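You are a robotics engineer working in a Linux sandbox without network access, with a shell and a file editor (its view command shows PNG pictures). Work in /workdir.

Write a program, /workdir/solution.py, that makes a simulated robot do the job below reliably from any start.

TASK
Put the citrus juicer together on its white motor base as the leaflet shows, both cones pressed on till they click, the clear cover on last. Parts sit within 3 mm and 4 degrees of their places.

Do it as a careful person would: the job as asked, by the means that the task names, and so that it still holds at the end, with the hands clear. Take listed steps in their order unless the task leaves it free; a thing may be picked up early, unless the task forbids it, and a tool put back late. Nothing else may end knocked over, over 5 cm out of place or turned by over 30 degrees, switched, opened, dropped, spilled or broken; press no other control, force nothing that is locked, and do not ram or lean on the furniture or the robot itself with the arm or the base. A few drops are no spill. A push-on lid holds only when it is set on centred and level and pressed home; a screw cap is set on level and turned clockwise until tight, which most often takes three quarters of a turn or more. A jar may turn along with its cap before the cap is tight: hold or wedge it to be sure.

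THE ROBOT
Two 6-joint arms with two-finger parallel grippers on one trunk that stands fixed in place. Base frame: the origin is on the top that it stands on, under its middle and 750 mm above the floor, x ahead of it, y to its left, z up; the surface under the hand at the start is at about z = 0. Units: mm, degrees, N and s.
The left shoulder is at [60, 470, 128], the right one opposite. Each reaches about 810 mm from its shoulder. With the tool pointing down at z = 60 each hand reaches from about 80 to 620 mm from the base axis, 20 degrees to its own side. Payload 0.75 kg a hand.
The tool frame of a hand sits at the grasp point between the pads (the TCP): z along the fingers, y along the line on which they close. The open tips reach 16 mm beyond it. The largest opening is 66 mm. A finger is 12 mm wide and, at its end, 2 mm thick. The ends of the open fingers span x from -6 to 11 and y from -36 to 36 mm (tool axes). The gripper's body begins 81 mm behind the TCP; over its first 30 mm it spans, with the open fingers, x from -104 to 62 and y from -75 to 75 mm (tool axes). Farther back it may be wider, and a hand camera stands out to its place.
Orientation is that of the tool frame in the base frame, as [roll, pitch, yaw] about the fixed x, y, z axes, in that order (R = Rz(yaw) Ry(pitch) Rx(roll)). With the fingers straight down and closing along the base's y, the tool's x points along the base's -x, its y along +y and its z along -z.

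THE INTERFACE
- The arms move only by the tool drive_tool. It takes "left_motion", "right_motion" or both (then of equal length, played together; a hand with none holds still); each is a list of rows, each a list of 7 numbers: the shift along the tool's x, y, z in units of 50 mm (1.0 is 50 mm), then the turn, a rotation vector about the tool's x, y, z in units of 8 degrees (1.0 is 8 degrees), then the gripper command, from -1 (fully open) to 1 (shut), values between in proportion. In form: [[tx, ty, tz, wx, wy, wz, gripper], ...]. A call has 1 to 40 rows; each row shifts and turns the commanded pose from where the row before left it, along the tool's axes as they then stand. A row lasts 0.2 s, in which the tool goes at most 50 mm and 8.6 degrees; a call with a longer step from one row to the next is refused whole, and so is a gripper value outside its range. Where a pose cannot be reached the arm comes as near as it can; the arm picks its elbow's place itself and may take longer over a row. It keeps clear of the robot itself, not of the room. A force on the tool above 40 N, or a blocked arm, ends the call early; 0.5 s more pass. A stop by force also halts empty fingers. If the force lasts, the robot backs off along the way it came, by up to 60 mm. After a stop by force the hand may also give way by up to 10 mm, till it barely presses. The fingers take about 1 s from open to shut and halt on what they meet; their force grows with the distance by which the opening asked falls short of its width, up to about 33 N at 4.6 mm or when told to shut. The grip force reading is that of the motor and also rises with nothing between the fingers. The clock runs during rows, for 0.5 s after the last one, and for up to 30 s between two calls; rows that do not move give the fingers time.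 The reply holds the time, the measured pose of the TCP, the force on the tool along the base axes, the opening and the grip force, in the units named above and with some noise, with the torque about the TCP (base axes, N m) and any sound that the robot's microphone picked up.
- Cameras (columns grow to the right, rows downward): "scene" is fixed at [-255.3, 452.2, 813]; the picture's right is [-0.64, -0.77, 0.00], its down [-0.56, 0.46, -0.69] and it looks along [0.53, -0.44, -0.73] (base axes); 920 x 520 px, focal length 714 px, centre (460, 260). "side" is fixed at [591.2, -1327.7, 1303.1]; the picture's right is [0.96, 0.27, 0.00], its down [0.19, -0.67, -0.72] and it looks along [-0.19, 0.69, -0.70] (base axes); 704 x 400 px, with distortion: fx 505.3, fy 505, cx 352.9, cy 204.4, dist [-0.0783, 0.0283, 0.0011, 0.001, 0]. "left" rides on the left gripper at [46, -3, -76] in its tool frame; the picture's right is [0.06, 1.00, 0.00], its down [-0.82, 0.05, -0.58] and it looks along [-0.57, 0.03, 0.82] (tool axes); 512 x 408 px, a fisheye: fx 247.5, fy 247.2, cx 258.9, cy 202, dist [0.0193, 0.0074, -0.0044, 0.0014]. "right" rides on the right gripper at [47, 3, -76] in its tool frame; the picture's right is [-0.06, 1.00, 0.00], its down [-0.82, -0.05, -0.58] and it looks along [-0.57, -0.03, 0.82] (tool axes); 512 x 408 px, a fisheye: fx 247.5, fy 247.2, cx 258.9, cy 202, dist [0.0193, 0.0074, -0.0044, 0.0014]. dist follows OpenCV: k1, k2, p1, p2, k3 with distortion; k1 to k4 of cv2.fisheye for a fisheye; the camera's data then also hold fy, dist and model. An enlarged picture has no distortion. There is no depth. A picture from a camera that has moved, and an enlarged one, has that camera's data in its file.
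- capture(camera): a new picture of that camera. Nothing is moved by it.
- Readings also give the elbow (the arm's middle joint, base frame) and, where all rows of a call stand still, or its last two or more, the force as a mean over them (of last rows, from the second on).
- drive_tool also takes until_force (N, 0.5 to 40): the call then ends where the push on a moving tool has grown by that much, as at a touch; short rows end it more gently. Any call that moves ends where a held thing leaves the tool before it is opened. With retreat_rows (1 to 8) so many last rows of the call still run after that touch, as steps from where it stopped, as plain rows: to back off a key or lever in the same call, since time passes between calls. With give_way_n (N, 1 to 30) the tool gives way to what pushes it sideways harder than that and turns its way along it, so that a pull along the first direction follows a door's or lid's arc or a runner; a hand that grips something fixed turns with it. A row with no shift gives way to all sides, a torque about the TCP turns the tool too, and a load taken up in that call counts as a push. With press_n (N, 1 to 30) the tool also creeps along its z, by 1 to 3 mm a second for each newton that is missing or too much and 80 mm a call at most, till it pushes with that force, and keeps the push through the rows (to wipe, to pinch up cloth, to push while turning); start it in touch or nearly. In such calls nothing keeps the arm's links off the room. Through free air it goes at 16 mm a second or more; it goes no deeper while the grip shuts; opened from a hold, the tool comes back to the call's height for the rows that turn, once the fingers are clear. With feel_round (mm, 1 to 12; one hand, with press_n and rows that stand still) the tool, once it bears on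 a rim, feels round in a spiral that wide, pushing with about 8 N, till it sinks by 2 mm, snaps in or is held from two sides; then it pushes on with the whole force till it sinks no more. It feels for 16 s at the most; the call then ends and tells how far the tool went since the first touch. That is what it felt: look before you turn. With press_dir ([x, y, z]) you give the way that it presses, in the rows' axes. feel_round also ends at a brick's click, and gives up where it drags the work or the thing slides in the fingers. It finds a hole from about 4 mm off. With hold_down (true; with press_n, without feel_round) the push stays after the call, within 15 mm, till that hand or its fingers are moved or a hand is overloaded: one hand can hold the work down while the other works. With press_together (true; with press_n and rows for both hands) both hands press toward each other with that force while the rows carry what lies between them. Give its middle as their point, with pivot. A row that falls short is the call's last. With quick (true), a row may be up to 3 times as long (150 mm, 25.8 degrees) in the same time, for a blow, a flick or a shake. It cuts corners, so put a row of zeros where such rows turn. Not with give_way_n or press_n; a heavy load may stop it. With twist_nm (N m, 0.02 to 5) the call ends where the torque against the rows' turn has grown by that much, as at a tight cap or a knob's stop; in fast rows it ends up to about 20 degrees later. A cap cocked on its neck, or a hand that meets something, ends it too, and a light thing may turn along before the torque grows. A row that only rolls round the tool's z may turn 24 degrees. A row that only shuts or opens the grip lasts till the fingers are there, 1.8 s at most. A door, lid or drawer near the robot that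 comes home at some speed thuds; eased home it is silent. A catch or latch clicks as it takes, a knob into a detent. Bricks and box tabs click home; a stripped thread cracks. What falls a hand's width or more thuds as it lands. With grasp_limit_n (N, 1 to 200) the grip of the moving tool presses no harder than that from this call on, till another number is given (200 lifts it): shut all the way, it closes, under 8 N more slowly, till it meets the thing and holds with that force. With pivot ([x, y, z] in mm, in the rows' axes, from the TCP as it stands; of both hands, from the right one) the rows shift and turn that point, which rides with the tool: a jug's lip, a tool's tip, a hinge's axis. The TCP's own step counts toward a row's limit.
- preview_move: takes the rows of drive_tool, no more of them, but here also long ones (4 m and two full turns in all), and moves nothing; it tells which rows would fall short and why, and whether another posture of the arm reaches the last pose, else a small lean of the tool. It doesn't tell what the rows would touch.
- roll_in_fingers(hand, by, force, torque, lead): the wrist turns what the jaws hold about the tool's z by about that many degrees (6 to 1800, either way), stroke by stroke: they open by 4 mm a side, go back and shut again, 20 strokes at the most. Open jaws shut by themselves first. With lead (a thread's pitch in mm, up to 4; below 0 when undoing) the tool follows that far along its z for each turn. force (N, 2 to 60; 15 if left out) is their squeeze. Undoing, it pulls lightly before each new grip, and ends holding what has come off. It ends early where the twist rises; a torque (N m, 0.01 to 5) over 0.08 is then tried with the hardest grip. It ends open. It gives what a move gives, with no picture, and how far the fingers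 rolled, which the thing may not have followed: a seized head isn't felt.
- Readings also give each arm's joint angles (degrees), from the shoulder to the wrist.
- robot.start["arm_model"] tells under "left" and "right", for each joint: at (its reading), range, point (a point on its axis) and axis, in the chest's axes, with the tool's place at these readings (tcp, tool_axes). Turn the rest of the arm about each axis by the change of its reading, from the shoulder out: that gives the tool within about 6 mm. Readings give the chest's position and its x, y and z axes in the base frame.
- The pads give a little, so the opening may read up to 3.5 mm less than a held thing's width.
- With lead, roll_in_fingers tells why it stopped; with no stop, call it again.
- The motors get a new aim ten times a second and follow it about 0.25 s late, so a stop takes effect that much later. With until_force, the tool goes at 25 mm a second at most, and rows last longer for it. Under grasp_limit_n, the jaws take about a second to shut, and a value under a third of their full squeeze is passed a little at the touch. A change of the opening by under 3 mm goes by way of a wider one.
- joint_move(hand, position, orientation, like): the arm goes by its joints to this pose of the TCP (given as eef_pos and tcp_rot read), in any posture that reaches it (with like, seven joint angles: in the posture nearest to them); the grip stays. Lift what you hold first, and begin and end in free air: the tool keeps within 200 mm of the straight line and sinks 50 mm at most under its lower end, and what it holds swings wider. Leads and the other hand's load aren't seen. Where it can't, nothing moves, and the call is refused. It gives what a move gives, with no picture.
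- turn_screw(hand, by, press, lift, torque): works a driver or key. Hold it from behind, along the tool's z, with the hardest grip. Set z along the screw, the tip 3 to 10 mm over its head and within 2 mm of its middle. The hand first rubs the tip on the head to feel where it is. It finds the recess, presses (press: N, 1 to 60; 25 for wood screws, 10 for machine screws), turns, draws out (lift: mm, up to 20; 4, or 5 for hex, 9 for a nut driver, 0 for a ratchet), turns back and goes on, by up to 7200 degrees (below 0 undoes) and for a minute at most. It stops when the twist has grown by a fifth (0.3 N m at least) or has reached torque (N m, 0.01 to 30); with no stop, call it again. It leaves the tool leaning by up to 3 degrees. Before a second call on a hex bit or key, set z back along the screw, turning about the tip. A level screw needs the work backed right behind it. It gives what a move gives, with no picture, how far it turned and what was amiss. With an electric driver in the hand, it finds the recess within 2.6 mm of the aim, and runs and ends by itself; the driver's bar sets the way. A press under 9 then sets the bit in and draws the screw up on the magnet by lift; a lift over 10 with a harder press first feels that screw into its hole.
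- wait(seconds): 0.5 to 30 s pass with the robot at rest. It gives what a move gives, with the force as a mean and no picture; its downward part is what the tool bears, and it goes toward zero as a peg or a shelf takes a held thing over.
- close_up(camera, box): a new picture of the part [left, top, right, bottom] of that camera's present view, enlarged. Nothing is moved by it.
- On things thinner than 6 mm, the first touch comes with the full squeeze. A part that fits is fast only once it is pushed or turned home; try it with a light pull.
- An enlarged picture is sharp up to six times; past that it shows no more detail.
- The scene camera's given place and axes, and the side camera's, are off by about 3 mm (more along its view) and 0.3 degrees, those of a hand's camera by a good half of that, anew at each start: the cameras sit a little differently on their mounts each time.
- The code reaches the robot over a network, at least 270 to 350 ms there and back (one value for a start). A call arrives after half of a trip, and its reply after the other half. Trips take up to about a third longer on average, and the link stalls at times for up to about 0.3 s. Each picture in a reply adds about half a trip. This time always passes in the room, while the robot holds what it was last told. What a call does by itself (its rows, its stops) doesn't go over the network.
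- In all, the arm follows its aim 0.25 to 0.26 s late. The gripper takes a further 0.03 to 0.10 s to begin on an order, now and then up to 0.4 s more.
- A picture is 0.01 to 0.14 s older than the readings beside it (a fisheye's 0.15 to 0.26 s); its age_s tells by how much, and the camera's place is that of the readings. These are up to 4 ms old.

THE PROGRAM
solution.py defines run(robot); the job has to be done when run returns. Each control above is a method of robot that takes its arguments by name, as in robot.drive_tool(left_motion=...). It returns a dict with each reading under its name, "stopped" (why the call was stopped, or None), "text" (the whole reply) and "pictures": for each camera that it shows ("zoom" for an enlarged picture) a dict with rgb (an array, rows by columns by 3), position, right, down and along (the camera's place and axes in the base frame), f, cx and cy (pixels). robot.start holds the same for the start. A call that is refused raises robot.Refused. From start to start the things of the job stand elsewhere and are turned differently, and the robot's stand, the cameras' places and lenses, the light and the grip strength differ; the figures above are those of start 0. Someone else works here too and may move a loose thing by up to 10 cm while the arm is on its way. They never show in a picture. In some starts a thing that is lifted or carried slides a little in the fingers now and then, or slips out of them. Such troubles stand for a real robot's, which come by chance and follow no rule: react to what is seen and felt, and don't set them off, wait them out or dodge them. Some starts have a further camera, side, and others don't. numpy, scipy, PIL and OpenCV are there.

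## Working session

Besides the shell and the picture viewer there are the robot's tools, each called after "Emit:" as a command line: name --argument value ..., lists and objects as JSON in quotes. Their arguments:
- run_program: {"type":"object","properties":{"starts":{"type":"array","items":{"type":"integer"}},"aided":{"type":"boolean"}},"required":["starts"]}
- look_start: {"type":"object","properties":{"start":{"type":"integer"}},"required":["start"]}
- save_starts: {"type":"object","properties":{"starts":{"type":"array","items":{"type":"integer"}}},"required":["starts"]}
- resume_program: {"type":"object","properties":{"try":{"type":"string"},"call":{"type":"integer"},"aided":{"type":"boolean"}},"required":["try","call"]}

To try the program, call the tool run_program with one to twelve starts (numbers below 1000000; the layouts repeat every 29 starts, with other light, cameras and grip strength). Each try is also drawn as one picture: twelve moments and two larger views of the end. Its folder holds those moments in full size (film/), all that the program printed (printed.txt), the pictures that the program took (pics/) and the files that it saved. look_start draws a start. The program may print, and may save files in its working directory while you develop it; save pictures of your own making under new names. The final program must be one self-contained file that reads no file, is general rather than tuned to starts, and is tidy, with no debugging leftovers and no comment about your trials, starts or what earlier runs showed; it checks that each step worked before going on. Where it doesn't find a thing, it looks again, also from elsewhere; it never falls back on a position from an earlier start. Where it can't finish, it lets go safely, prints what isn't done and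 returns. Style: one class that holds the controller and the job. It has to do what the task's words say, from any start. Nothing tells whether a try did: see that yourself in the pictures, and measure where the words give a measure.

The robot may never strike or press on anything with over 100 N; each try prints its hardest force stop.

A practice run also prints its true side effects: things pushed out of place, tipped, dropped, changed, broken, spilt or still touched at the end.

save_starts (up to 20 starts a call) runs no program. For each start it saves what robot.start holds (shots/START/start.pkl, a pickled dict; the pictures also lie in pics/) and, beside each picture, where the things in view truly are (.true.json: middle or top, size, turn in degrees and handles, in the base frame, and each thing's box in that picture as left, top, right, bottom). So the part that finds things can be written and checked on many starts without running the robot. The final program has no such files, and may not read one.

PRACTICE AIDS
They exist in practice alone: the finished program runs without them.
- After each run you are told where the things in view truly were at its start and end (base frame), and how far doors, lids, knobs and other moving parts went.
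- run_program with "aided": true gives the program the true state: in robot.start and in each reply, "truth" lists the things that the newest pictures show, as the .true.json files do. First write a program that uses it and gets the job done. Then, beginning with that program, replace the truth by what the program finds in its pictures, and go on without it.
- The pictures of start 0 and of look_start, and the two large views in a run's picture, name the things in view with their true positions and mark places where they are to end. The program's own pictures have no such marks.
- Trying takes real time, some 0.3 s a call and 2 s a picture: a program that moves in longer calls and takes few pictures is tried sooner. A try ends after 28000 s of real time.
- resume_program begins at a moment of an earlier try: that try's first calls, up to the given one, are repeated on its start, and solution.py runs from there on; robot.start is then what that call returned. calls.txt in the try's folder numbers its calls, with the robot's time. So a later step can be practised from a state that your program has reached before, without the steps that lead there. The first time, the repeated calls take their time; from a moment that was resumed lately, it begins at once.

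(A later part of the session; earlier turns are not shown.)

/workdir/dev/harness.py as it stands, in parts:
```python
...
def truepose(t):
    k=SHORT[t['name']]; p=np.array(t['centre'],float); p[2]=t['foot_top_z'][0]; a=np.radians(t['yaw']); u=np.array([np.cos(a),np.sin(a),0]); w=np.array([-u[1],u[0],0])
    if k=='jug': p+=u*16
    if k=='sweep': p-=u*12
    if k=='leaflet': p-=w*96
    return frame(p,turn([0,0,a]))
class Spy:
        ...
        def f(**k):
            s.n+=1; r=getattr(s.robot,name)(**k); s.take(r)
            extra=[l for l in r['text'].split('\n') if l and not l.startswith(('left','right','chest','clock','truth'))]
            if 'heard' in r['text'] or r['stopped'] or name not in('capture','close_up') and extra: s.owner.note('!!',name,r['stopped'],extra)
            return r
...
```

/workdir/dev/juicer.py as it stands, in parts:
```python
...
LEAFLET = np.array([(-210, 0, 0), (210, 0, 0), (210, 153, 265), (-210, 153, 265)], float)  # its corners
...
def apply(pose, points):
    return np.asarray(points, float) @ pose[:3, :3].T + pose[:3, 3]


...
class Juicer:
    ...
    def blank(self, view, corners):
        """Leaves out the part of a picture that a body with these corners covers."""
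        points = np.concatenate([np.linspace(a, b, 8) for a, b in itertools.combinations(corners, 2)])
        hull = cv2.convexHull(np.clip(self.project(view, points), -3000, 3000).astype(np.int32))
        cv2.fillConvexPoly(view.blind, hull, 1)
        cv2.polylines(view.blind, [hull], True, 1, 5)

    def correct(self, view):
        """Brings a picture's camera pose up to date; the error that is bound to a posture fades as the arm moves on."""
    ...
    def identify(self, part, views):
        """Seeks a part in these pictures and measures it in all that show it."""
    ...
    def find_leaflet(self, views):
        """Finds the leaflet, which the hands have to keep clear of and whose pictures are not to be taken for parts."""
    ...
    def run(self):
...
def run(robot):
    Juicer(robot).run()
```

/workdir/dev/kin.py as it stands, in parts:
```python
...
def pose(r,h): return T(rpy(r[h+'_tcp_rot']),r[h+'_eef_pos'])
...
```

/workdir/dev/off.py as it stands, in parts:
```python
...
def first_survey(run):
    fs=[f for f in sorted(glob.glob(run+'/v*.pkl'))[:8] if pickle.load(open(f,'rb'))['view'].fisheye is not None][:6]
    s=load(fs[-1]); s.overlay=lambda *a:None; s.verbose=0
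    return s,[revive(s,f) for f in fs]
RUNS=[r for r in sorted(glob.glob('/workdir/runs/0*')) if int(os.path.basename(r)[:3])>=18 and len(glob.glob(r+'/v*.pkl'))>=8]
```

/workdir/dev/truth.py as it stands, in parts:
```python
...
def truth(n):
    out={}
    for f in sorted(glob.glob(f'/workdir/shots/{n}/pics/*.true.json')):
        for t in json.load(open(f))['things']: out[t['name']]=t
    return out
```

```bash
cd /workdir && cat src/p6_job.py src/p9_tail.py; cat dev/off.py dev/t_cand.py dev/ed.py
```

```text
    # ---------------------------------------------------------------- handling

    def inspect(self, arm, part, least=.5):
        """Measures a standing part in an enlarged picture."""
        return self.measure(self.photograph(arm, self.surroundings(part, 12)), part, least)

    def look_round(self, arm, sought=None, points=None):
        """Refines the known parts with one picture, and checks that the juicer and a sought part are still there."""
        self.review(self.photograph(arm, points), sought)
        for part in filter(None, (sought, self.landmark())):
            if part.pose is None:
                raise self.Trouble(f'the {part.name} is no longer where it stood')

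    def holding(self, arm):
        """Whether the opening still fits the part that was gripped."""
        return arm.held is not None and .45 * arm.held.shape.width < arm.opening < arm.held.shape.width + 10

    def rib_agreement(self, view, shape, pose):
        """How well the lines on a cone run along its meridians, which tells its lean better than its outline does."""
        radii, heights = np.transpose(shape.profile[2:])
        points = apply(pose, [self.revolve((np.interp(height, heights, radii), height), np.arange(181) * 2 * DEG)
                              for height in np.linspace(.45, .97, 14) * shape.height])
        normals, pixels = unit(np.cross(*np.gradient(points, axis=(1, 0)))), self.project(view, points)
        shown = (dot(normals, unit(view.pose[:3, 3] - points)) > .3) & self.shows(view, pixels)
        shade = np.log(self.sample(view.image, pixels).sum(axis=2) + 30)
        lines = np.clip(np.gradient(np.gradient(shade, axis=1), axis=1), -.03, .03) * shown
        return norm(lines.sum(axis=0)) / (norm(lines) + 1e-9)

    def gauge_grasp(self, arm):
        """Measures how the held part lies in the fingers; it may have slid down or swung round the fingertips."""
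        part, ribbed = arm.held, arm.held.shape.clicks
        if not self.holding(arm):
            raise self.Trouble(f'the {part.name} is not between the fingers')
        view = self.photograph(arm, self.surroundings(part, 12))
        tool = self.tool(arm, view.q)

        def guess(swing, *spreads):
            pose = tool @ frame(FINGERTIP, turn((0, swing * DEG, 0))) @ frame(-FINGERTIP) @ arm.grasp
            lever = np.eye(6)
            lever[:3, 3:] = np.cross(np.eye(3), pose[:3, 3] - apply(tool, FINGERTIP)).T
            return pose, lever @ spread(*spreads) @ lever.T

        def merit(found):
            return found.share + (self.rib_agreement(view, part.shape, found.pose) / 2 if ribbed else 0)

        def promise(swing):
            pose, doubt = guess(swing, 3, 4, 3, 3)
            edges = self.part_edges(view, part, pose)
            return merit(self.fit(view, lambda _: edges, pose, doubt, reaches=(16, 10, 6, 4, 3)))

        result = self.fit_part(view, part, *guess(0, 1.5, 1.5, 3, 3))
        if result.share < .9 or ribbed:
            swung = guess(max(range(-35, 36, 7), key=promise), 3, 4, 3, 3)
            sunk = guess(0, 4, 6, 3 if ribbed else 10, 8)
            slid = max((self.fit_part(view, part, *other) for other in (swung, sunk)), key=merit)
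            result = slid if merit(slid) > merit(result) + (.15 if ribbed else .06) else result
        seen = result.share > .45 and result.count >= 20
        if seen:
            arm.grasp = invert(tool) @ result.pose
        return seen

    def off_seat(self, part):
        """How far a part is beside the juicer's axis, how far above its seat, and how much it leans."""
        pose = self.whereabouts(part)
        miss = pose[:3, 3] - self.parts['base'].pose[:3, 3]
        return norm(miss[:2]), miss[2] - part.shape.seat, np.arccos(min(pose[2, 2], 1))

    def near_seat(self, part):
        beside, above, lean = self.off_seat(part)
        return beside < 4.5 and abs(above) < 3.5 and lean < 6 * DEG

    def pick(self, part):
        """Grips a part and lifts it, unless it only has to be set right on its seat."""
        shape, plan = part.shape, self.plan(part)
        arm, clear = plan.arm, self.top_of(part) - apply(part.pose @ plan.grasp, FINGERTIP)[2]

        def goal(lift=0.):
            return raised(part.pose @ plan.grasp, lift)

        for other in self.arms:
            if other is not arm:
                self.park(other)
        self.set_opening(arm, 66)
        lifts = [lift for lift in (140, 110, 80) if self.freedom(arm, self.joints_for(arm, goal(lift))) > 0]
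        self.go_to(arm, goal(max(lifts + [clear + 25])), still=2)
        self.look_round(arm, part)
        self.glide(arm, goal(clear + 25), still=2)
        if not self.inspect(arm, part).accepted:
            self.forget(part)
            raise self.Trouble(f'the {part.name} is no longer where it stood')
        self.set_opening(arm, shape.gape)
        play = min((shape.gape - shape.width - 3) / 7, 2.5)
        self.glide(arm, goal(clear + 3))
        self.settle(arm, goal(clear + 3), across=play, height=4)
        if self.lower(arm, goal(), stride=10, across=play) > 2.5:
            raise self.Trouble(f'the fingers meet something on the way to the {part.name}')
        self.look_round(arm, part)
        bias = arm.bias
        if not self.settle(arm, goal(), across=.9):
            arm.bias = bias
            self.settle(arm, goal(2), across=1.2, height=.8)
        self.set_opening(arm, 0)
        lift = not self.near_seat(part)
        if lift or part.origin is None:
            part.origin = part.pose, self.tool(arm)
        arm.held, arm.grasp, arm.setbacks, part.pose = part, invert(self.tool(arm)) @ part.pose, 0, None
        if lift and self.holding(arm):
            self.glide(arm, raised(self.tool(arm), 30), speed=40, still=2)
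        if not self.gauge_grasp(arm):
            raise self.Trouble(f'the {part.name} is not seen in the fingers')

    def pass_gate(self, arm, goal, gate):
        """Centres the held part over an edge and sinks it past; where it catches, tries again a little to the side."""
        part = arm.held
        if self.whereabouts(part)[2, 3] > gate + 13:
            self.glide(arm, goal(gate + 7), speed=40)
        for radius, angle in [(0, 0)] + [(1.2 + .15 * i, 137 * i * DEG) for i in range(9)]:
            aside, point = frame((radius * np.cos(angle), radius * np.sin(angle), 0)), arm.grasp[:3, 3]
            self.settle(arm, aside @ goal(gate + 3), point, across=.6, height=2)
            left = self.lower(arm, aside @ goal(max(gate - 4, part.shape.seat)), point, stride=3.6, across=.8)
            if left < 2.2 or self.clicked():
                return
            self.gauge_grasp(arm)
            self.look_round(arm)
        raise self.Trouble(f'the {part.name} catches on the way down')

    def place(self, arm):
        """Brings the held part down on its seat, presses it on if it is a cone, and lets go."""
        part, shape = arm.held, arm.held.shape
        hover, yaw = self.stack_top() + HOVER, np.arctan2(*self.whereabouts(part)[1::-1, 0])

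        def goal(height):
            return self.seat_of(part, height) @ yawed(yaw) @ invert(arm.grasp)

        carried = not self.near_seat(part)
        if carried:
            cost, yaw = self.placing(arm, part, arm.grasp, self.seat_of(part), hover - shape.seat)
            if cost > CRAMPED:
                self.put_down(arm)
                raise self.Trouble(f'the {part.name} cannot be put on as it is held')
            self.go_to(arm, goal(hover), still=2)
            if not self.gauge_grasp(arm):
                raise self.Trouble(f'the {part.name} is not seen in the fingers')
            self.look_round(arm, self.landmark())
            for gate in shape.gates:
                self.pass_gate(arm, goal, gate)
        for again in range(4):
            if self.near_seat(part) and not shape.clicks and (again or not carried):
                self.settle(arm, goal(shape.seat + 3), arm.grasp[:3, 3], across=.5)
                self.gauge_grasp(arm)
                self.settle(arm, goal(shape.seat + 3), arm.grasp[:3, 3], across=.5)
            self.lower(arm, goal(shape.seat), arm.grasp[:3, 3], stride=4, across=.7)
            if shape.clicks and not self.clicked():
                self.press(arm, 3)
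            self.gauge_grasp(arm)
            if self.clicked() or self.near_seat(part) and self.off_seat(part)[0] < shape.slack:
                break
            self.look_round(arm)
        if self.off_seat(part)[1] > 8:
            raise self.Trouble(f'the {part.name} does not go down on its seat')
        for force in (8, 13, 18) if shape.clicks else ():
            if not self.clicked() and self.near_seat(part):
                self.press(arm, force)
                self.gauge_grasp(arm)
                part.presses += 1
        self.release(arm)

    def put_down(self, arm):
        """Sets the held part down where it was taken: upright if the hand can, or else with the hand as it was then."""
        spot, tool = arm.held.origin
        cost, yaw = self.placing(arm, arm.held, arm.grasp, frame(spot[:3, 3]), 60)
        if cost < CRAMPED and spot[2, 2] > .9:
            spot = frame(spot[:3, 3]) @ yawed(yaw)
            tool = spot @ invert(arm.grasp)
        self.go_to(arm, raised(tool, 60))
        self.glide(arm, raised(tool, 30), speed=40)
        self.lower(arm, tool, stride=8, across=3)
        self.release(arm, spot)

    def release(self, arm, rest=None):
        """Opens the fingers on a part that is on its seat or rests in the given pose, and lifts them clear of it."""
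        part = arm.held
        rest = levelled(self.whereabouts(part), part.shape.seat) if rest is None else rest
        self.set_opening(arm, part.shape.width + 12)
        arm.held, part.seated = None, part.shape.clicks and self.clicked()
        self.expect(part, rest, spread(1.5, 1, 1, 5))
        for other in self.parts.values():
            if other.seated and other.name != 'base':
                self.doubt[other.slot, other.slot] += spread(.5, 0, .4 if other.name == 'spindle' else 0, 2)
        self.withdraw(arm)
        self.set_opening(arm, 66)

    def withdraw(self, arm):
        """Draws a hand, and what it holds, straight up till it is above the parts round it."""
        tip = apply(self.tool(arm), FINGERTIP)
        lowest = self.surroundings(arm.held, 0)[:, 2].min() if arm.held else tip[2]
        tops = [self.top_of(part) for part in self.parts.values()
                if part.pose is not None and norm((part.pose[:3, 3] - tip)[:2]) < 110]
        rise = max(tops + [50]) + HOVER - lowest
        if rise > 2:
            self.glide(arm, raised(self.tool(arm), rise), 50 if arm.held else 100, still=1)

    def park(self, arm):
        if norm(self.miss(arm, self.home(arm), FINGERTIP)[:3]) > 30:
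            self.go_to(arm, self.home(arm))

    # ---------------------------------------------------------------- the job

    def look_from_side(self, arm, part):
        """Measures a seated part against the base, in a slanting picture that shows both."""
        base = self.parts['base']
        middle = base.pose[:3, 3] + UP * self.top_of(part) / 2
        heading = np.arctan2(*(middle - arm.shoulder)[1::-1])
        self.go_to(arm, hand_pose(middle, heading, 35 * DEG) @ frame((0, 0, -175)), still=2)
        self.expect(part, levelled(part.pose, part.shape.seat), spread(1, .2, .15, 5))
        self.look_round(arm, part, np.r_[self.surroundings(base, 6), self.surroundings(part, 6)])

    def confirm(self, arm, part, tolerance):
        """Checks by eye that the part sits level, centred and low enough, and by ear that a cone has clicked."""
        self.look_round(arm)
        seen = part.pose is not None and self.inspect(arm, part, least=.45).accepted
        if part.seated:
            return
        if not seen:
            part.pose, part.lost = None, self.seat_of(part)[:3, 3]
            raise self.Trouble(f'the {part.name} is not seen in its place')
        beside, above, lean = self.off_seat(part)
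        if beside > 4 or above > 2.5 or lean > 3.5 * DEG:
            raise self.Trouble(f'the {part.name} sits askew')
        if part.shape.clicks:
            if part.presses < 6 or above > .7:
                raise self.Trouble(f'the {part.name} has not clicked')
            print(f'The {part.name} is pressed down to its seat, but no click was heard.')
        if part.name == 'cover':
            self.look_from_side(arm, part)
            if self.off_seat(part)[0] > tolerance:
                raise self.Trouble(f'the {part.name} sits off centre')

    def recover(self):
        """Draws the hands back from whatever they were at."""
        for arm in self.arms:
            if arm.held and not self.holding(arm):
                arm.held.lost, arm.held = self.tool(arm)[:3, 3], None
                self.set_opening(arm, 30)
            elif arm.held and arm.held.shape.clicks and self.clicked():
                self.release(arm)
            self.withdraw(arm)
            arm.setbacks += 1
            if arm.held and arm.setbacks > 1:
                self.put_down(arm)

    def install(self, part):
        """Puts one part on; after a setback it draws back, looks again and starts anew."""
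        self.heard = ''
        for attempt in range(8):
            try:
                if attempt:
                    self.recover()
                self.survey(part)
                if not part.seated:
                    if not any(arm.held for arm in self.arms):
                        self.pick(part)
                    arm = next(arm for arm in self.arms if arm.held)
                    self.place(arm)
                    self.confirm(arm, part, tolerance=min(1.7 + .3 * attempt, 2.7))
                part.seated = True
                return
            except self.troubles as trouble:
                print(f'Setback with the {part.name}: {trouble}.')
        raise self.Trouble(f'the {part.name} could not be put on')

    def run(self):
        try:
            for arm in self.arms:
                self.anchor(arm)
            for part in self.parts.values():
                if not part.seated:
                    self.install(part)
        except self.troubles as trouble:
            left = ', '.join(name for name, part in self.parts.items() if not part.seated)
            print(f'Not in place: {left}; {trouble}.')
        try:
            self.recover()
            for arm in self.arms:
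                if arm.held:
                    self.put_down(arm)
                self.park(arm)
        except self.troubles as trouble:
            print(f'The hands are not parked: {trouble}.')


def run(robot):
    Juicer(robot).run()
import sys,glob,os; sys.path.insert(0,'/workdir/dev')
from harness import *
class Fake:
    Refused=Exception
def load(path):
    d=pickle.load(open(path,'rb')); f=Fake()
    f.start=d.get('start') or pickle.load(open(sorted(glob.glob(os.path.dirname(path)+'/ck_*.pkl'))[0],'rb'))['start']
    s=Dev(f); s.arms,s.parts,s.doubt,s.leaflet=d['arms'],d['parts'],d['doubt'],d['leaflet']; s.robot.truth=d['truth']
    for p in s.parts.values(): p.shape=SHAPES[p.name]; vars(p).update({**dict(lost=None,mistaken=[],origin=None,presses=0),**vars(p)})
    for a in s.arms: a.setbacks=0
    s.saved=d.get('view')
    return s
def survey(run):
    """controller in the state after the mount calibration, and the wide views"""
    s=load(run+'/ck_end.pkl'); views=[]
    for f in sorted(glob.glob(run+'/v*.pkl')):
        v=pickle.load(open(f,'rb'))['view']
        if v.fisheye is None: continue
        v.image=cv2.GaussianBlur(v.rgb.astype(np.float32),(0,0),.8); v.logs=np.log(cv2.GaussianBlur(v.image,(0,0),1.2)+10); v.arm=s.arms[v.arm=='right']; s.correct(v); views.append(v)
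    s.overlay=lambda *a:None
    return s,views
def revive(s,f):
    v=pickle.load(open(f,'rb'))['view']
    v.image=cv2.GaussianBlur(v.rgb.astype(np.float32),(0,0),.8); v.logs=np.log(cv2.GaussianBlur(v.image,(0,0),1.2)+10); v.arm=s.arms[v.arm=='right']; s.correct(v); v.masks={}; v.arm.table=getattr(v.arm,'table',np.log([202.,162,116])); s.find_table_colour(v); return v
def first_survey(run):
    fs=[f for f in sorted(glob.glob(run+'/v*.pkl'))[:8] if pickle.load(open(f,'rb'))['view'].fisheye is not None][:6]
    s=load(fs[-1]); s.overlay=lambda *a:None; s.verbose=0
    return s,[revive(s,f) for f in fs]
RUNS=[r for r in sorted(glob.glob('/workdir/runs/0*')) if int(os.path.basename(r)[:3])>=18 and len(glob.glob(r+'/v*.pkl'))>=8]
import os; os.environ['OMP_NUM_THREADS']=os.environ['OPENBLAS_NUM_THREADS']='1'
import sys,glob; sys.path.insert(0,'/workdir/dev')
from off import *
from multiprocessing import Pool
cv2.setNumThreads(1)
def one(run):
    s,views=first_survey(run); s.note=lambda *a:None; out=[]; orig=s.candidates
    def spy(*a):
        s.c=list(orig(*a)); return s.c
    s.candidates=spy
    for names in (('cover','jug','strainer','base'),('large cone','small cone','spindle','sweep')):
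        for n in names:
            p=s.parts[n]; t=truepose(s.robot.truth[n])
            s.identify(p,views)
            c=[(q,norm((pose-t)[:2,3])) for q,pose,_ in s.c]
            e=-1 if p.pose is None else norm((p.pose-t)[:2,3])
            out.append('%s %2d/%2d%s'%(n[:2],100*max([q for q,d in c if d<50]+[0]),100*max([q for q,d in c if d>=50]+[0]),'' if 0<=e<35 else ' !!%d'%e))
        for v in views: s.correct(v)
        if s.leaflet is None: s.find_leaflet(views)
        for v in views if s.leaflet is not None else (): s.blank(v,apply(s.leaflet,LEAFLET))
    return run[-11:]+' '+' '.join(out)+('' if s.leaflet is not None else ' NO LEAFLET')
with Pool(2) as P:
    for r in P.imap(one,[r for r in RUNS if len(sys.argv)<2 or any(a in r for a in sys.argv[1:])]): print(r,flush=True)
def sub(path,old,new):
    p='/workdir/src/'+path; s=open(p).read(); assert s.count(old)==1,(path,old,s.count(old)); open(p,'w').write(s.replace(old,new))
def method(path,name,new):
    """replaces a method (with its decorator)"""
    import re
    p='/workdir/src/'+path; s=open(p).read()
    m=re.search(r'(    @staticmethod\n)?    def %s\(.*?(?=\n    @staticmethod\n|\n    def |\n    # ----|\Z)'%name,s,re.S); assert m,name
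    open(p,'w').write(s[:m.start()]+new.strip('\n')+'\n'+s[m.end():])
```

```bash
cd /workdir && ls runs | tail -30; cat runs/036*/printed.txt | head -60; cat dev/harness.py; cat dev/sol_dev.py
```

```text
033_start62
033_start64
033_start68
033_start69
033_start70
034_start71
034_start72
034_start73
034_start74
034_start75
034_start76
034_start77
034_start78
034_start79
034_start80
034_start81
034_start82
035_start83
035_start84
035_start85
035_start86
035_start87
035_start88
035_start89
035_start90
035_start91
035_start92
035_start93
035_start94
036_start62
[[-175.0, 175.0], [-104.0, 70.0], [0.0, 0.0], [2.0, 178.0], [-175.0, 175.0], [-105.0, 126.0], [-175.0, 175.0]]
None 3.6 [352.2, -38.8, 241.9] [129.5, 89.0, 129.3] [77.9, 23.4, 0.0, 93.5, -94.8, 79.0, 118.0] ["right joints allow a turn about the tool's z of: [50.0, -290.0]"]
None 5.7 [352.6, -37.7, 220.0] [-95.0, 88.1, -95.0] [77.9, 25.6, 0.0, 94.8, -96.1, 79.4, 119.0] ["right joints allow a turn about the tool's z of: [50.0, -290.0]"]
None 7.1 [350.4, -36.3, 220.0] [-173.9, 70.6, -174.4] [76.9, 21.5, 0.0, 87.8, -75.0, 72.7, 102.7] ["right joints allow a turn about the tool's z of: [70.0, -270.0]"]
None 10.0 [351.3, -36.1, 222.4] [110.9, 17.7, 96.0] [76.7, 21.2, 0.0, 87.6, -74.5, 72.2, 175.2] ['right hand out of reach, approached as far as the arm can: row 10 (row 10: joint 6 at its end (1 is at the shoulder); short by 1.0 mm and 7.0 degrees)', "right joints allow a turn about the tool's z of: [0.0, -350.0]"]
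None 11.8 [351.2, -35.3, 223.9] [124.2, 52.7, 117.9] [76.7, 21.1, 0.0, 87.3, -74.3, 72.1, 135.8] ["right joints allow a turn about the tool's z of: [40.0, -310.0]"]
import sys,pickle,time,copy,json,traceback; sys.path.insert(0,'/workdir/dev')
import numpy as np, cv2
from PIL import Image
import juicer
from juicer import *
ORDER=list(SHAPES)
np.set_printoptions(precision=1,suppress=True,linewidth=200)
NAMES={'base':'juicer motor base','spindle':'drive spindle','jug':'juicer jug','strainer':'pulp strainer','sweep':'pulp sweep','small cone':'small juicing cone','large cone':'large juicing cone','cover':'juicer cover','leaflet':'leaflet'}
SHORT={v:k for k,v in NAMES.items()}
def truepose(t):
    k=SHORT[t['name']]; p=np.array(t['centre'],float); p[2]=t['foot_top_z'][0]; a=np.radians(t['yaw']); u=np.array([np.cos(a),np.sin(a),0]); w=np.array([-u[1],u[0],0])
    if k=='jug': p+=u*16
    if k=='sweep': p-=u*12
    if k=='leaflet': p-=w*96
    return frame(p,turn([0,0,a]))
class Spy:
    def __init__(s,robot): s.robot=robot; s.start=robot.start; s.Refused=robot.Refused; s.n=0; s.truth={}; s.clock=0; s.take(robot.start)
    def take(s,r):
        s.clock=r.get('clock',s.clock)
        for t in r.get('truth',None) or []:
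            if t['name'] in SHORT: s.truth[SHORT[t['name']]]=t
    def __getattr__(s,name):
        if name.startswith('__'): raise AttributeError(name)
        def f(**k):
            s.n+=1; r=getattr(s.robot,name)(**k); s.take(r)
            extra=[l for l in r['text'].split('\n') if l and not l.startswith(('left','right','chest','clock','truth'))]
            if 'heard' in r['text'] or r['stopped'] or name not in('capture','close_up') and extra: s.owner.note('!!',name,r['stopped'],extra)
            return r
        return f
class Dev(Juicer):
    verbose=1; keep=True
    def __init__(s,robot):
        super().__init__(Spy(robot)); s.log=open('log.txt','w') if hasattr(robot,'capture') else sys.stdout; s.robot.owner=s
        juicer.print=lambda t: s.note('TROUBLE',sys.exc_info()[1]) if t.startswith('Setback') else print(t)
    def photograph(s,arm,points=None):
        v=super().photograph(arm,points); v.n=s.robot.n; v.drawn=None
        if s.keep: s.dump('v%03d.pkl'%v.n,view=Bag(**{**vars(v),'image':None,'logs':None,'arm':arm.name,'rgb':v.rgb}))
        return v
    def view(s,p):
        v=Juicer.view(p); v.rgb=p['rgb']; return v
    def dump(s,name,**more):
        pickle.dump(dict(arms=[Bag(**{**vars(a),'lens':None}) for a in s.arms],parts=s.parts,doubt=s.doubt,leaflet=s.leaflet,n=s.robot.n,truth=s.robot.truth,**more),open(name,'wb'))
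    def checkpoint(s,name):
        s.dump('ck_%s.pkl'%name.replace(' ','_'),start=s.robot.start); s.note('checkpoint',name)
    def restore(s,path):
        d=pickle.load(open(path,'rb')); s.arms,s.parts,s.doubt,s.leaflet=d['arms'],d['parts'],d['doubt'],d['leaflet']; s.robot.n=d['n']; s.robot.truth={**d['truth'],**s.robot.truth}; s.robot.start=d['start']
        for p in s.parts.values(): p.shape=SHAPES[p.name]
    def overlay(s,v,r):
        if not hasattr(r,'edges') or not hasattr(v,'n'): return
        if v.drawn is None:
            v.drawn=cv2.resize(v.rgb,None,fx=1.5,fy=1.5,interpolation=cv2.INTER_CUBIC)
        u=s.project(v,apply(r.pose,r.edges[:,:3]))
        for a,g,iv in zip(u,r.good,r.in_view):
            if iv: cv2.circle(v.drawn,(int(a[0]*1.5),int(a[1]*1.5)),1,(0,255,255) if g else (255,0,0),-1)
        Image.fromarray(v.drawn).save('o%03d.jpg'%v.n,quality=88)
    def fit_part(s,v,part,e,d,**k):
        r=super().fit_part(v,part,e,d,**k); s.overlay(v,r); s.last=r; return r
    def err(s,name,pose):
        t=s.robot.truth.get(name)
        if not t: return ''
        per={'jug':360,'sweep':120}.get(name); yaw=' yaw %.0f'%((np.degrees(np.arctan2(pose[1,0],pose[0,0]))-t['yaw']+per/2)%per-per/2) if per else ''
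        return 'err %s tilt %.1f/%s'%(pose[:3,3]-truepose(t)[:3,3],np.degrees(np.arccos(min(1,pose[2,2]))),t['tilt'])+yaw
    def measure(s,v,part,*a,**k):
        old=part.pose; r=super().measure(v,part,*a,**k)
        if s.verbose and r.shown>5: s.note(' ',v.arm.name[0],'measure',part.name,'share %.2f n %d seen %.1f surp %.1f'%(r.share,r.count,r.seen,r.surprise),'OK' if r.accepted else 'NO','shift',between(old,r.pose)*np.r_[1,1,1,[1/DEG]*3],s.err(part.name,part.pose))
        return r
    def gauge_grasp(s,arm,*a,**k):
        old=arm.grasp; ok=super().gauge_grasp(arm,*a,**k); r=s.last
        s.note('  gauge',arm.held.name,ok,'share %.2f n %d'%(r.share,r.count),'change(tool)',between(old,arm.grasp)*np.r_[1,1,1,[1/DEG]*3],'opening',arm.opening,s.err(arm.held.name,s.whereabouts(arm.held)))
        return ok
    def nudge(s,arm,goal,point,*a,**k):
        q=arm.q; b=s.miss(arm,goal,point); super().nudge(arm,goal,point,*a,**k)
        if s.verbose>1: s.note('    nudge',b[:3],'->',s.miss(arm,goal,point)*np.r_[1,1,1,[1/DEG]*3],'way',arm.way,'bias',(arm.bias/DEG*10).round().astype(int))
    def plan(s,part,*a,**k):
        t=time.time(); p=super().plan(part,*a,**k); s.note('plan',part.name,p.arm.name,'lean %.0f cost %.1f'%(p.lean/DEG,p.cost),'q',s.joints_for(p.arm,part.pose@p.grasp)/DEG,'%.1fs'%(time.time()-t)); return p
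    def note(s,*w):
        print('[%d %.0fs]'%(s.robot.n,s.robot.clock),*[round(x,2) if isinstance(x,float) else x for x in w],file=s.log,flush=True)
        if w[0] in('TROUBLE','!!'): print('[%d %.0fs]'%(s.robot.n,s.robot.clock),*w)
        if w[0]=='TROUBLE':
            if not isinstance(w[1],RuntimeError): traceback.print_exc()
            s.checkpoint('trouble%d'%s.robot.n)
    def install(s,part):
        s.checkpoint(part.name); super().install(part)
        t=s.robot.truth.get(part.name); b=s.robot.truth.get('base')
        s.note('DONE',part.name,'est',(part.pose-s.parts['base'].pose)[:3,3] if part.pose is not None else None,*(('true',(truepose(t)-truepose(b))[:3,3],t['tilt']) if t and b else ()))
    def identify(s,part,views):
        super().identify(part,views); s.note('identify',part.name,None if part.pose is None else (part.pose[:3,3],s.err(part.name,part.pose)))
    def put_down(s,arm):
        s.note('!!','put down',arm.held.name); super().put_down(arm)
    def place(s,arm):
        p=arm.held; s.note('  placing cost',s.placing(arm,p,arm.grasp,s.seat_of(p),s.stack_top()+HOVER-p.shape.seat)[0]); super().place(arm)
    def pass_gate(s,arm,goal,gate):
        n=s.robot.n; super().pass_gate(arm,goal,gate); s.note('  gate',gate,'calls',s.robot.n-n,s.whereabouts(arm.held)[:3,3])
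    def press(s,arm,force):
        a=s.tool(arm); super().press(arm,force); s.note('  press',force,between(a,s.tool(arm))[:3],s.clicked())
    def release(s,arm,h=None):
        s.note('  release',arm.held.name,s.whereabouts(arm.held)[:3,3]-s.seat_of(arm.held)[:3,3]); super().release(arm,h)
class Dropper(Dev):
    """practice only: lets go of parts on their way, to try the recovery"""
    drops={}; until=None
    def follow(s,arm,path,still=0):
        if arm.held and arm.held.name in s.drops and len(path)>12:
            share,tilt=s.drops.pop(arm.held.name); k=int(share*len(path)); super().follow(arm,path[:k])
            if tilt:
                t=s.tool(arm); s.swing(arm,[s.joints_for(arm,frame(t[:3,3],t[:3,:3]@turn((0,-tilt*DEG,0))))])
            s.note('!!','drop',arm.held.name,s.whereabouts(arm.held)[:3,3])
            s.set_opening(arm,arm.held.shape.width+14); s.set_opening(arm,0); raise RuntimeError('dropped')
        super().follow(arm,path,still)
    def install(s,part):
        if s.until and ORDER.index(part.name)>ORDER.index(s.until): return
        super().install(part)
    def note(s,*w):
        super().note(*w)
        if w[0]=='identify' and s.surveys>1:
            t=s.robot.truth.get(w[1]); print('  identify',w[1:],{k:t[k] for k in ('centre','tilt','yaw')})
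class Shifter(Dev):
    """practice only: shifts the belief about the stack before a part is brought, as if the stack had been moved"""
    shifts=()
    def place(s,arm):
        if arm.held.name in s.shifts:
            s.shifts=[n for n in s.shifts if n!=arm.held.name]
            rng=np.random.default_rng(s.robot.n); a=rng.uniform(0,7); d=rng.uniform(15,100)*np.array([np.cos(a),np.sin(a),0])
            for p in s.parts.values():
                if p.seated: p.pose=frame(d)@p.pose
            s.note('!!','shift',arm.held.name,d)
        super().place(arm)
    def note(s,*w):
        super().note(*w)
        if w[0]=='identify' and s.surveys>1: print('  identify',w[1:])
import sys; sys.path.insert(0,'/workdir/dev')
from harness import *
def run(robot):
    s=Dev(robot); s.verbose=2; s.run()
```

```bash
cd /workdir && cat runs/035_start93/printed.txt; grep -n "" runs/035_start93/calls.txt | sed -n 215,300p | cut -c1-150; ls runs/035_start93/pics | tr '\n' ' '
```

```text
Setback with the jug: the jug is no longer where it stood.
Setback with the strainer: the strainer is not seen in the fingers.
Setback with the strainer: the strainer is not seen in the fingers.
215:215 420.5 s drive_tool
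216:216 423.8 s drive_tool
217:217 425.9 s drive_tool
218:218 427.9 s drive_tool
219:219 432.3 s drive_tool
220:220 433.6 s wait
221:221 433.9 s capture
222:222 438.8 s drive_tool
223:223 440.1 s wait
224:224 440.5 s close_up
225:225 442.9 s drive_tool
226:226 444.4 s drive_tool
227:227 446.2 s drive_tool
228:228 447.9 s drive_tool
229:229 449.2 s wait
230:230 449.6 s capture
231:231 451.6 s drive_tool
232:232 453.5 s drive_tool
233:233 455.9 s drive_tool
234:234 457.3 s wait
235:235 457.6 s capture
236:236 464.3 s drive_tool
237:237 465.6 s wait
238:238 466.0 s capture
239:239 470.6 s wait
240:240 470.9 s capture
241:241 474.0 s drive_tool
242:242 475.4 s drive_tool
243:243 476.7 s drive_tool
244:244 477.9 s drive_tool
245:245 479.2 s drive_tool
246:246 480.6 s drive_tool
247:247 482.1 s drive_tool
248:248 483.6 s drive_tool
249:249 485.0 s drive_tool
250:250 486.5 s drive_tool
251:251 487.7 s drive_tool
252:252 489.0 s drive_tool
253:253 490.2 s drive_tool
254:254 491.7 s drive_tool
255:255 493.2 s drive_tool
256:256 494.4 s drive_tool
257:257 495.7 s drive_tool
258:258 496.9 s drive_tool
259:259 498.4 s drive_tool
260:260 499.6 s drive_tool
261:261 500.9 s drive_tool
262:262 502.1 s drive_tool
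263:263 503.4 s drive_tool
264:264 504.7 s drive_tool
265:265 506.0 s wait
266:266 506.3 s capture
267:267 509.2 s drive_tool
268:268 511.1 s drive_tool
269:269 513.1 s drive_tool
270:270 514.5 s wait
271:271 514.8 s capture
272:272 518.6 s wait
273:273 518.9 s close_up
274:274 525.5 s drive_tool
275:275 530.4 s drive_tool
276:276 531.7 s wait
277:277 532.0 s capture
278:278 535.2 s drive_tool
279:279 536.6 s wait
280:280 536.9 s close_up
281:281 539.5 s drive_tool
282:282 540.9 s drive_tool
283:283 542.8 s drive_tool
284:284 544.0 s drive_tool
285:285 545.4 s wait
286:286 545.7 s capture
287:287 547.9 s drive_tool
288:288 549.5 s drive_tool
289:289 552.0 s drive_tool
290:290 553.3 s wait
291:291 553.6 s capture
292:292 562.7 s drive_tool
293:293 564.1 s wait
294:294 564.4 s capture
295:295 568.1 s wait
296:296 568.4 s capture
297:297 570.5 s drive_tool
298:298 572.0 s drive_tool
299:299 573.2 s drive_tool
300:300 574.5 s drive_tool
000_left.json 000_left.png 000_right.json 000_right.png 000_scene.json 000_scene.png 000_side.json 000_side.png 009_zoom.json 009_zoom.png 011_left.json 011_left.png 015_left.json 015_left.png 019_left.json 019_left.png 024_zoom.json 024_zoom.png 026_right.json 026_right.png 030_right.json 030_right.png 034_right.json 034_right.png 039_left.json 039_left.png 043_zoom.json 043_zoom.png 055_left.json 055_left.png 079_zoom.json 079_zoom.png 083_zoom.json 083_zoom.png 085_left.json 085_left.png 098_zoom.json 098_zoom.png 104_left.json 104_left.png 106_zoom.json 106_zoom.png 110_left.json 110_left.png 113_left.json 113_left.png 118_left.json 118_left.png 121_left.json 121_left.png 125_left.json 125_left.png 130_right.json 130_right.png 133_right.json 133_right.png 136_right.json 136_right.png 142_left.json 142_left.png 145_left.json 145_left.png 155_left.json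 155_left.png 171_left.json 171_left.png 174_left.json 174_left.png 177_left.json 177_left.png 205_left.json 205_left.png 210_left.json 210_left.png 212_left.json 212_left.png 217_right.json 217_right.png 220_zoom.json 220_zoom.png 227_right.json 227_right.png 231_right.json 231_right.png 234_right.json 234_right.png 238_right.json 238_right.png 256_right.json 256_right.png 260_zoom.json 260_zoom.png 266_right.json 266_right.png 271_right.json 271_right.png 275_right.json 275_right.png 277_right.json 277_right.png 304_right.json 304_right.png 309_right.json 309_right.png 312_zoom.json 312_zoom.png 316_left.json 316_left.png 319_zoom.json 319_zoom.png 325_left.json 325_left.png 331_left.json 331_left.png 334_left.json 334_left.png 336_left.json 336_left.png 371_left.json 371_left.png 376_left.json 376_left.png 378_zoom.json 378_zoom.png 382_right.json 382_right.png 386_zoom.json 386_zoom.png 393_right.json 393_right.png 397_zoom.json 397_zoom.png 400_zoom.json 400_zoom.png 402_right.json 402_right.png 420_zoom.json 420_zoom.png 425_right.json 425_right.png 427_zoom.json 427_zoom.png 432_left.json 432_left.png 435_zoom.json 435_zoom.png 444_left.json 444_left.png 449_left.json 449_left.png 453_left.json 453_left.png 455_left.json 455_left.png 481_left.json 481_left.png 486_left.json 486_left.png 488_zoom.json 488_zoom.png 492_right.json 492_right.png 495_right.json 495_right.png 501_right.json 501_right.png 507_right.json 507_right.png 510_right.json 510_right.png 512_right.json 512_right.png 523_right.json 523_right.png 528_right.json 528_right.png 530_right.json 530_right.png 534_zoom.json 534_zoom.png 
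```

```bash
cd /workdir && python3 dev/mont.py runs/035_start93/pics 1 4 217_right.png 220_zoom.png 227_right.png 231_right.png 234_right.png 238_right.png 256_right.png 260_zoom.png 266_right.png 271_right.png 275_right.png 277_right.png; cat dev/mont.py
```

```text
12
import sys,glob; sys.path.insert(0,'/workdir/dev')
from vis import montage
from PIL import Image,ImageDraw
d=sys.argv[1]; sc=float(sys.argv[2]); cols=int(sys.argv[3]); ims=[]
fs=[f for n in sys.argv[4:] for f in (glob.glob('%s/o%03d.jpg'%(d,int(n))) if n.isdigit() else sorted(glob.glob(d+'/'+n)))]
for f in fs:
    im=Image.open(f).convert('RGB'); im=im.resize((int(im.width*sc),int(im.height*sc)),Image.LANCZOS); ImageDraw.Draw(im).text((4,4),f.split('/')[-1],fill=(255,255,0)); ims.append(im)
montage(ims,cols,'/workdir/pics/m.png'); print(len(ims))
```

View /workdir/pics/m.png

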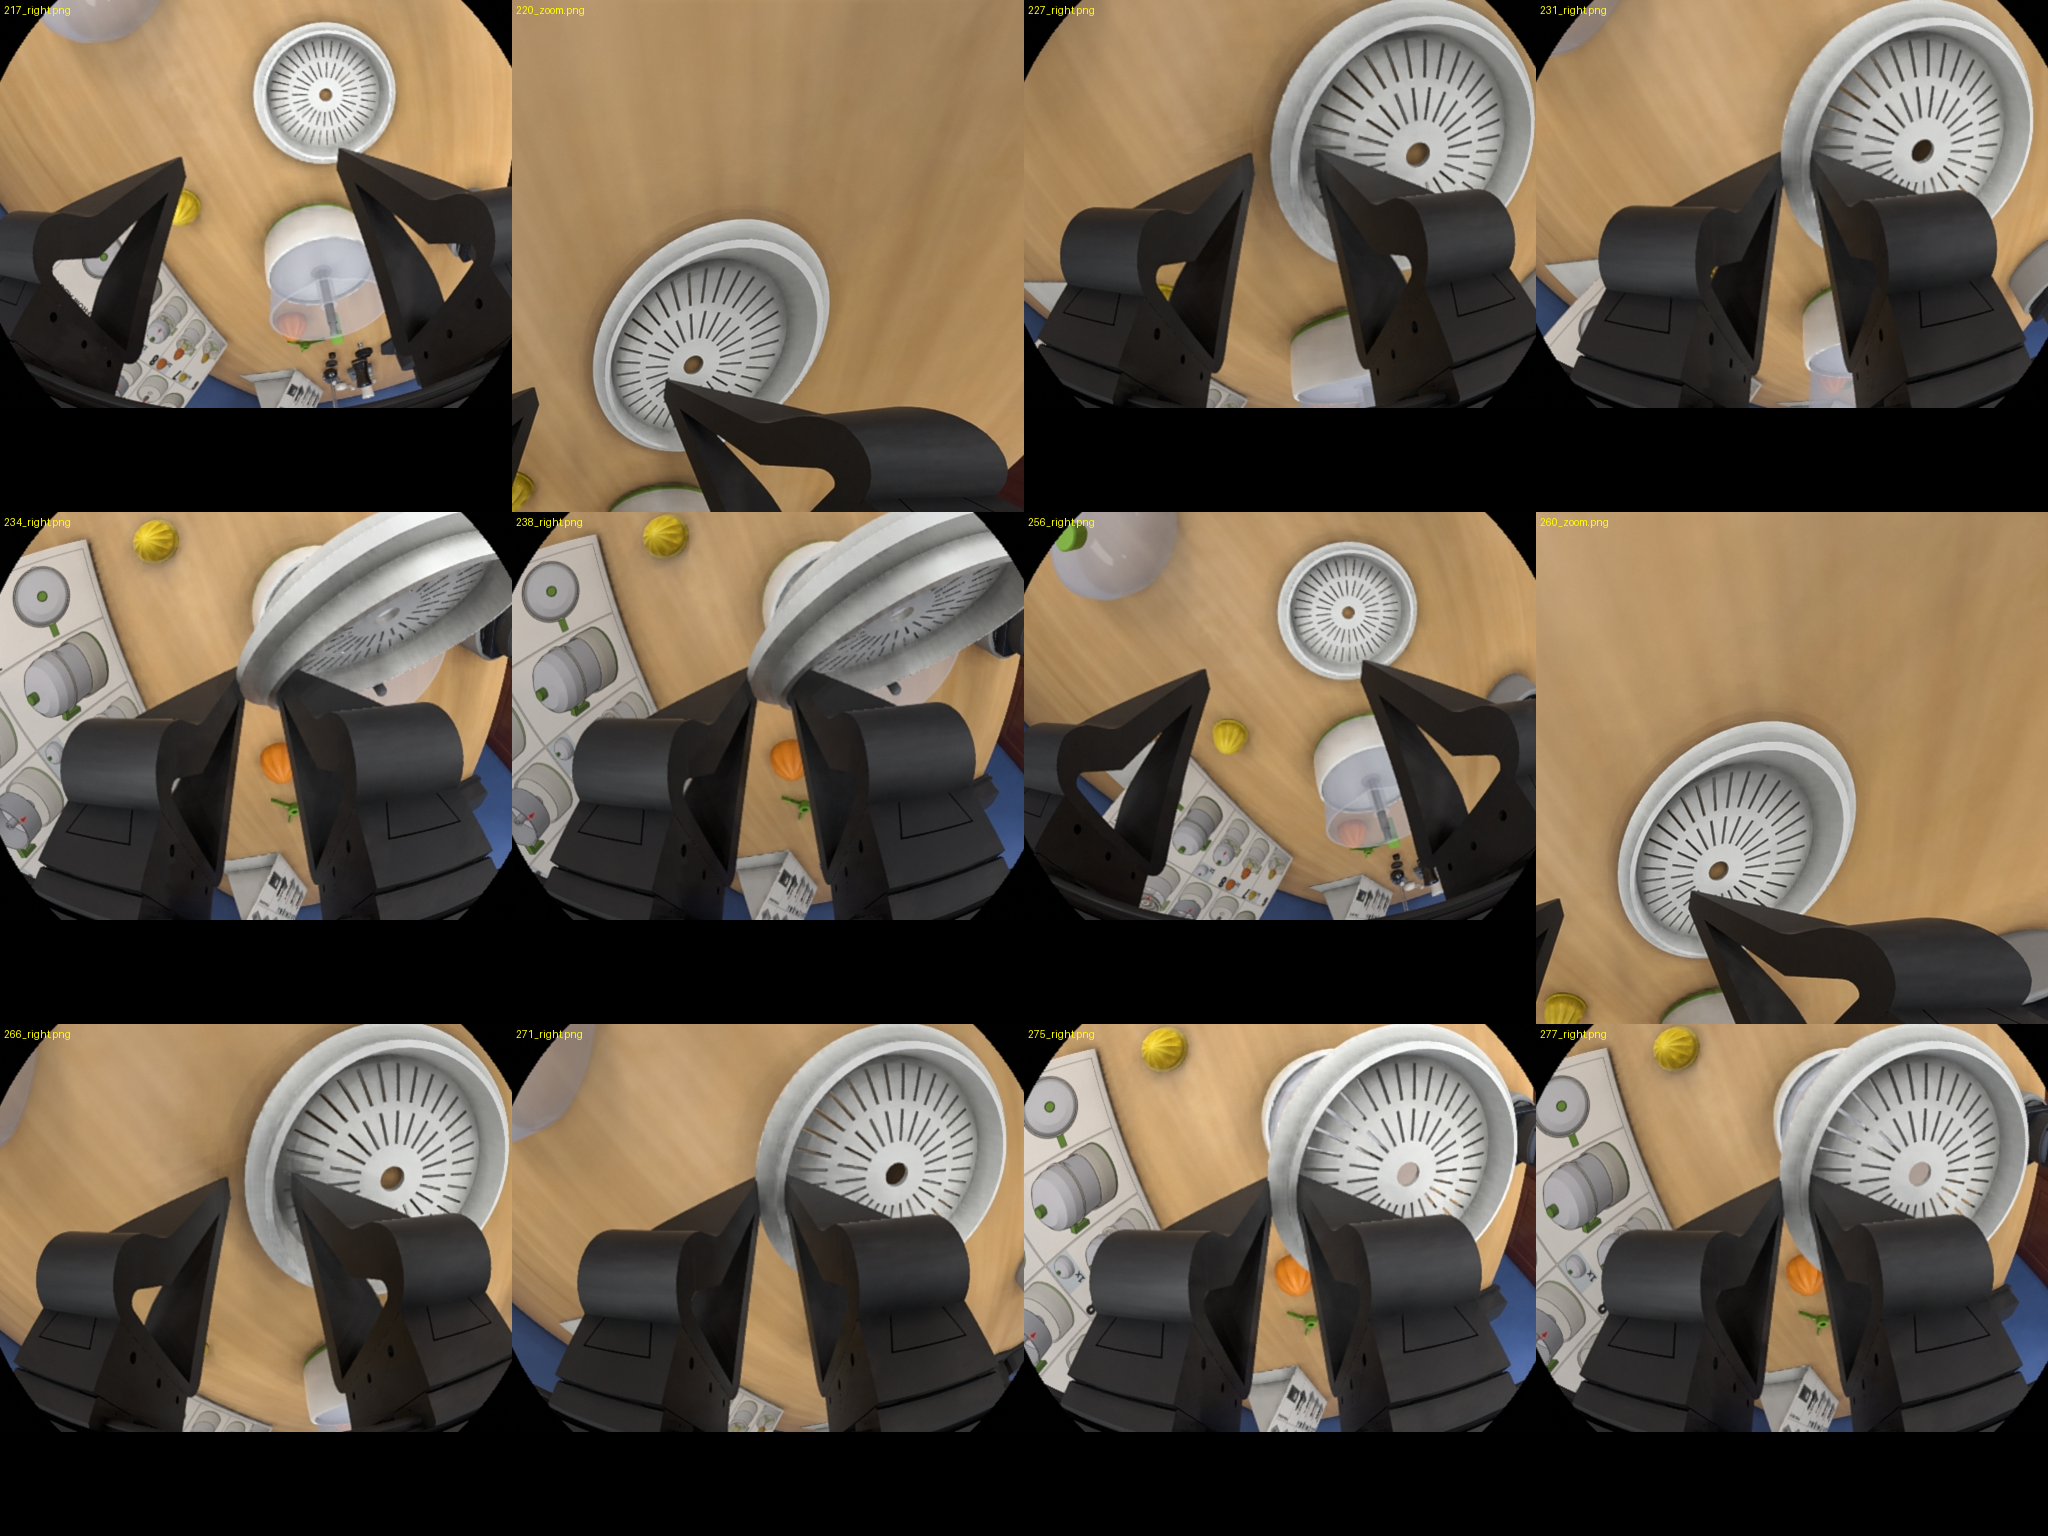

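```bash
cd /workdir && grep -l "out of reach" runs/0[23]*/log.txt | wc -l; grep "out of reach" runs/0[23]*/log.txt | cut -c1-260 | head -20; cat runs/035_start83/printed.txt; cat dev/t_lost.py; ls dev
```

```text
0
Setback with the small cone: the small cone is no longer where it stood.
Setback with the small cone: the small cone is no longer where it stood.
Setback with the small cone: the small cone is no longer where it stood.
Setback with the small cone: the small cone is no longer where it stood.
Setback with the small cone: the right arm was stopped (stopped in row 5 (right hand): the force on the tool passed its limit at 40 N (the readings are from after the stop); the commanded pose is now the measured one).
import sys; sys.path.insert(0,'/workdir/dev')
from off import *
run,name,first=sys.argv[1],sys.argv[2],int(sys.argv[3]); lost=np.array(eval(sys.argv[4]),float) if len(sys.argv)>4 else None
fs=[f for f in sorted(glob.glob(run+'/v*.pkl')) if int(f[-7:-4])>=first][:6]
s=load(fs[-1]); s.verbose=0; s.overlay=lambda *a:None; s.surveys=2
for p in s.parts.values():
    p.mistaken=getattr(p,'mistaken',[]); p.lost=getattr(p,'lost',None)
part=s.parts[name]; part.pose=None
if lost is not None: part.lost=lost
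vs=[revive(s,f) for f in fs]
for v in vs: s.review(v); s.blank(v,apply(s.leaflet,LEAFLET))
print({k:s.robot.truth[name][k] for k in('centre','tilt','yaw')},part.lost)
t=time.time()
for a,p,v in s.candidates(part,vs): print('%.2f'%a,p[:3,3],'centre',apply(p,UP*part.shape.height/2),'axis',p[:3,2].round(2),v.n,'against %.2f'%s.unlikeliness(part,p[:3,3]))
print(time.time()-t)
s.verbose=1; s.identify(part,vs)
if part.pose is not None:
    print(apply(part.pose,UP*part.shape.height/2))
    try: s.plan(part)
    except Exception as e: print(e)
__pycache__
an1.py
cones.py
ctl.py
doc.py
ed.py
fing.py
fit.py
fr.py
fr2.py
fr3.py
gb.py
geo.py
harness.py
juicer.py
kfit.py
kfit0.py
kin.py
mont.py
off.py
raw.py
rect.py
show.py
sol_dev.py
sol_dropper.py
sol_shifter.py
st.py
t1.py
t_cand.py
t_cone.py
t_cone2.py
t_cov.py
t_cov2.py
t_cov3.py
t_g.py
t_g2.py
t_gb.py
t_gb2.py
t_lie.py
t_lie2.py
t_lost.py
t_q.py
t_side.py
t_side2.py
t_yaw.py
t_yaw2.py
truth.py
vis.py
```

```bash
cd /workdir && cat > dev/t_up.py <<'E'
import os; os.environ['OMP_NUM_THREADS']=os.environ['OPENBLAS_NUM_THREADS']='1'
import sys,glob; sys.path.insert(0,'/workdir/dev')
from off import *
from multiprocessing import Pool
cv2.setNumThreads(1)
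def one(run):
    s,views=first_survey(run); s.note=lambda *a:None; out=[]; orig=s.candidates
    def spy(*a):
        s.c=list(orig(*a)); return s.c
    s.candidates=spy
    for names in (('cover','jug','strainer','base'),('large cone','small cone','spindle')):
        for n in names:
            p=s.parts[n]; t=truepose(s.robot.truth[n]); s.surveys=2
            s.identify(p,views)
            if not p.shape.lies: continue
            c=[(q,norm((pose-t)[:2,3])<50,pose[2,2]>.5) for q,pose,_ in s.c]
            ok=p.pose is not None and norm((p.pose-t)[:2,3])<35 and p.pose[2,2]>.5
            out.append('%s up %2d lie %2d far %2d%s'%(n[:2],*[100*max([q for q,near,up in c if f(near,up)]+[0]) for f in (lambda a,b:a and b,lambda a,b:a and not b,lambda a,b:not a)],'   ' if ok else ' !!'))
        for v in views: s.correct(v)
        if s.leaflet is None: s.find_leaflet(views)
        for v in views if s.leaflet is not None else (): s.blank(v,apply(s.leaflet,LEAFLET))
    return run[-11:]+' '+' | '.join(out)
with Pool(2) as P:
    for r in P.imap(one,[r for r in RUNS if len(sys.argv)<2 or any(a in r for a in sys.argv[1:])]): print(r,flush=True)
E
time python3 dev/t_up.py 029_ 033_
```

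```text
029_start56 la up 82 lie  0 far  0    | sm up 70 lie  0 far  0    | sp up 83 lie  0 far 53   
029_start57 la up 81 lie  0 far  0    | sm up  0 lie 58 far  0 !! | sp up 81 lie  0 far 56   
029_start58 la up 72 lie  0 far  0    | sm up 68 lie  0 far  0    | sp up 81 lie  0 far 48   
029_start59 la up 70 lie  0 far  0    | sm up 65 lie  0 far  0    | sp up 80 lie  0 far 46   
029_start60 la up 78 lie  0 far  0    | sm up 55 lie  0 far  0    | sp up 80 lie  0 far 56   
029_start61 la up 82 lie  0 far  0    | sm up 64 lie  0 far  0    | sp up 83 lie  0 far 53   
029_start62 la up 82 lie  0 far  0    | sm up 65 lie  0 far  0    | sp up  0 lie 74 far 50 !!
029_start63 la up 86 lie 53 far  0    | sm up 73 lie  0 far  0    | sp up 78 lie  0 far 57   
029_start64 la up 80 lie  0 far  0    | sm up 63 lie  0 far  0    | sp up 84 lie  0 far 69   
029_start65 la up 77 lie  0 far  0    | sm up  0 lie 33 far  0 !! | sp up 81 lie  0 far 53   
029_start66 la up 83 lie  0 far  0    | sm up 72 lie  0 far  0    | sp up 85 lie  0 far 48   
029_start67 la up 67 lie  0 far  0    | sm up 58 lie  0 far  0    | sp up 85 lie  0 far 51   
033_start58 la up 74 lie  0 far  0    | sm up 69 lie  0 far  0    | sp up 83 lie  0 far 52   
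033_start62 la up 83 lie  0 far  0    | sm up 68 lie  0 far  0    | sp up  0 lie 74 far 51 !!
033_start64 la up 80 lie  0 far  0    | sm up 64 lie  0 far  0    | sp up 85 lie  0 far 67   
033_start68 la up 87 lie  0 far  0    | sm up 66 lie  0 far  0    | sp up 83 lie  0 far 52   
Still running in the background as job /tmp/bash_jobs.1000/a37ddf6d1143 (pid 10686).
```

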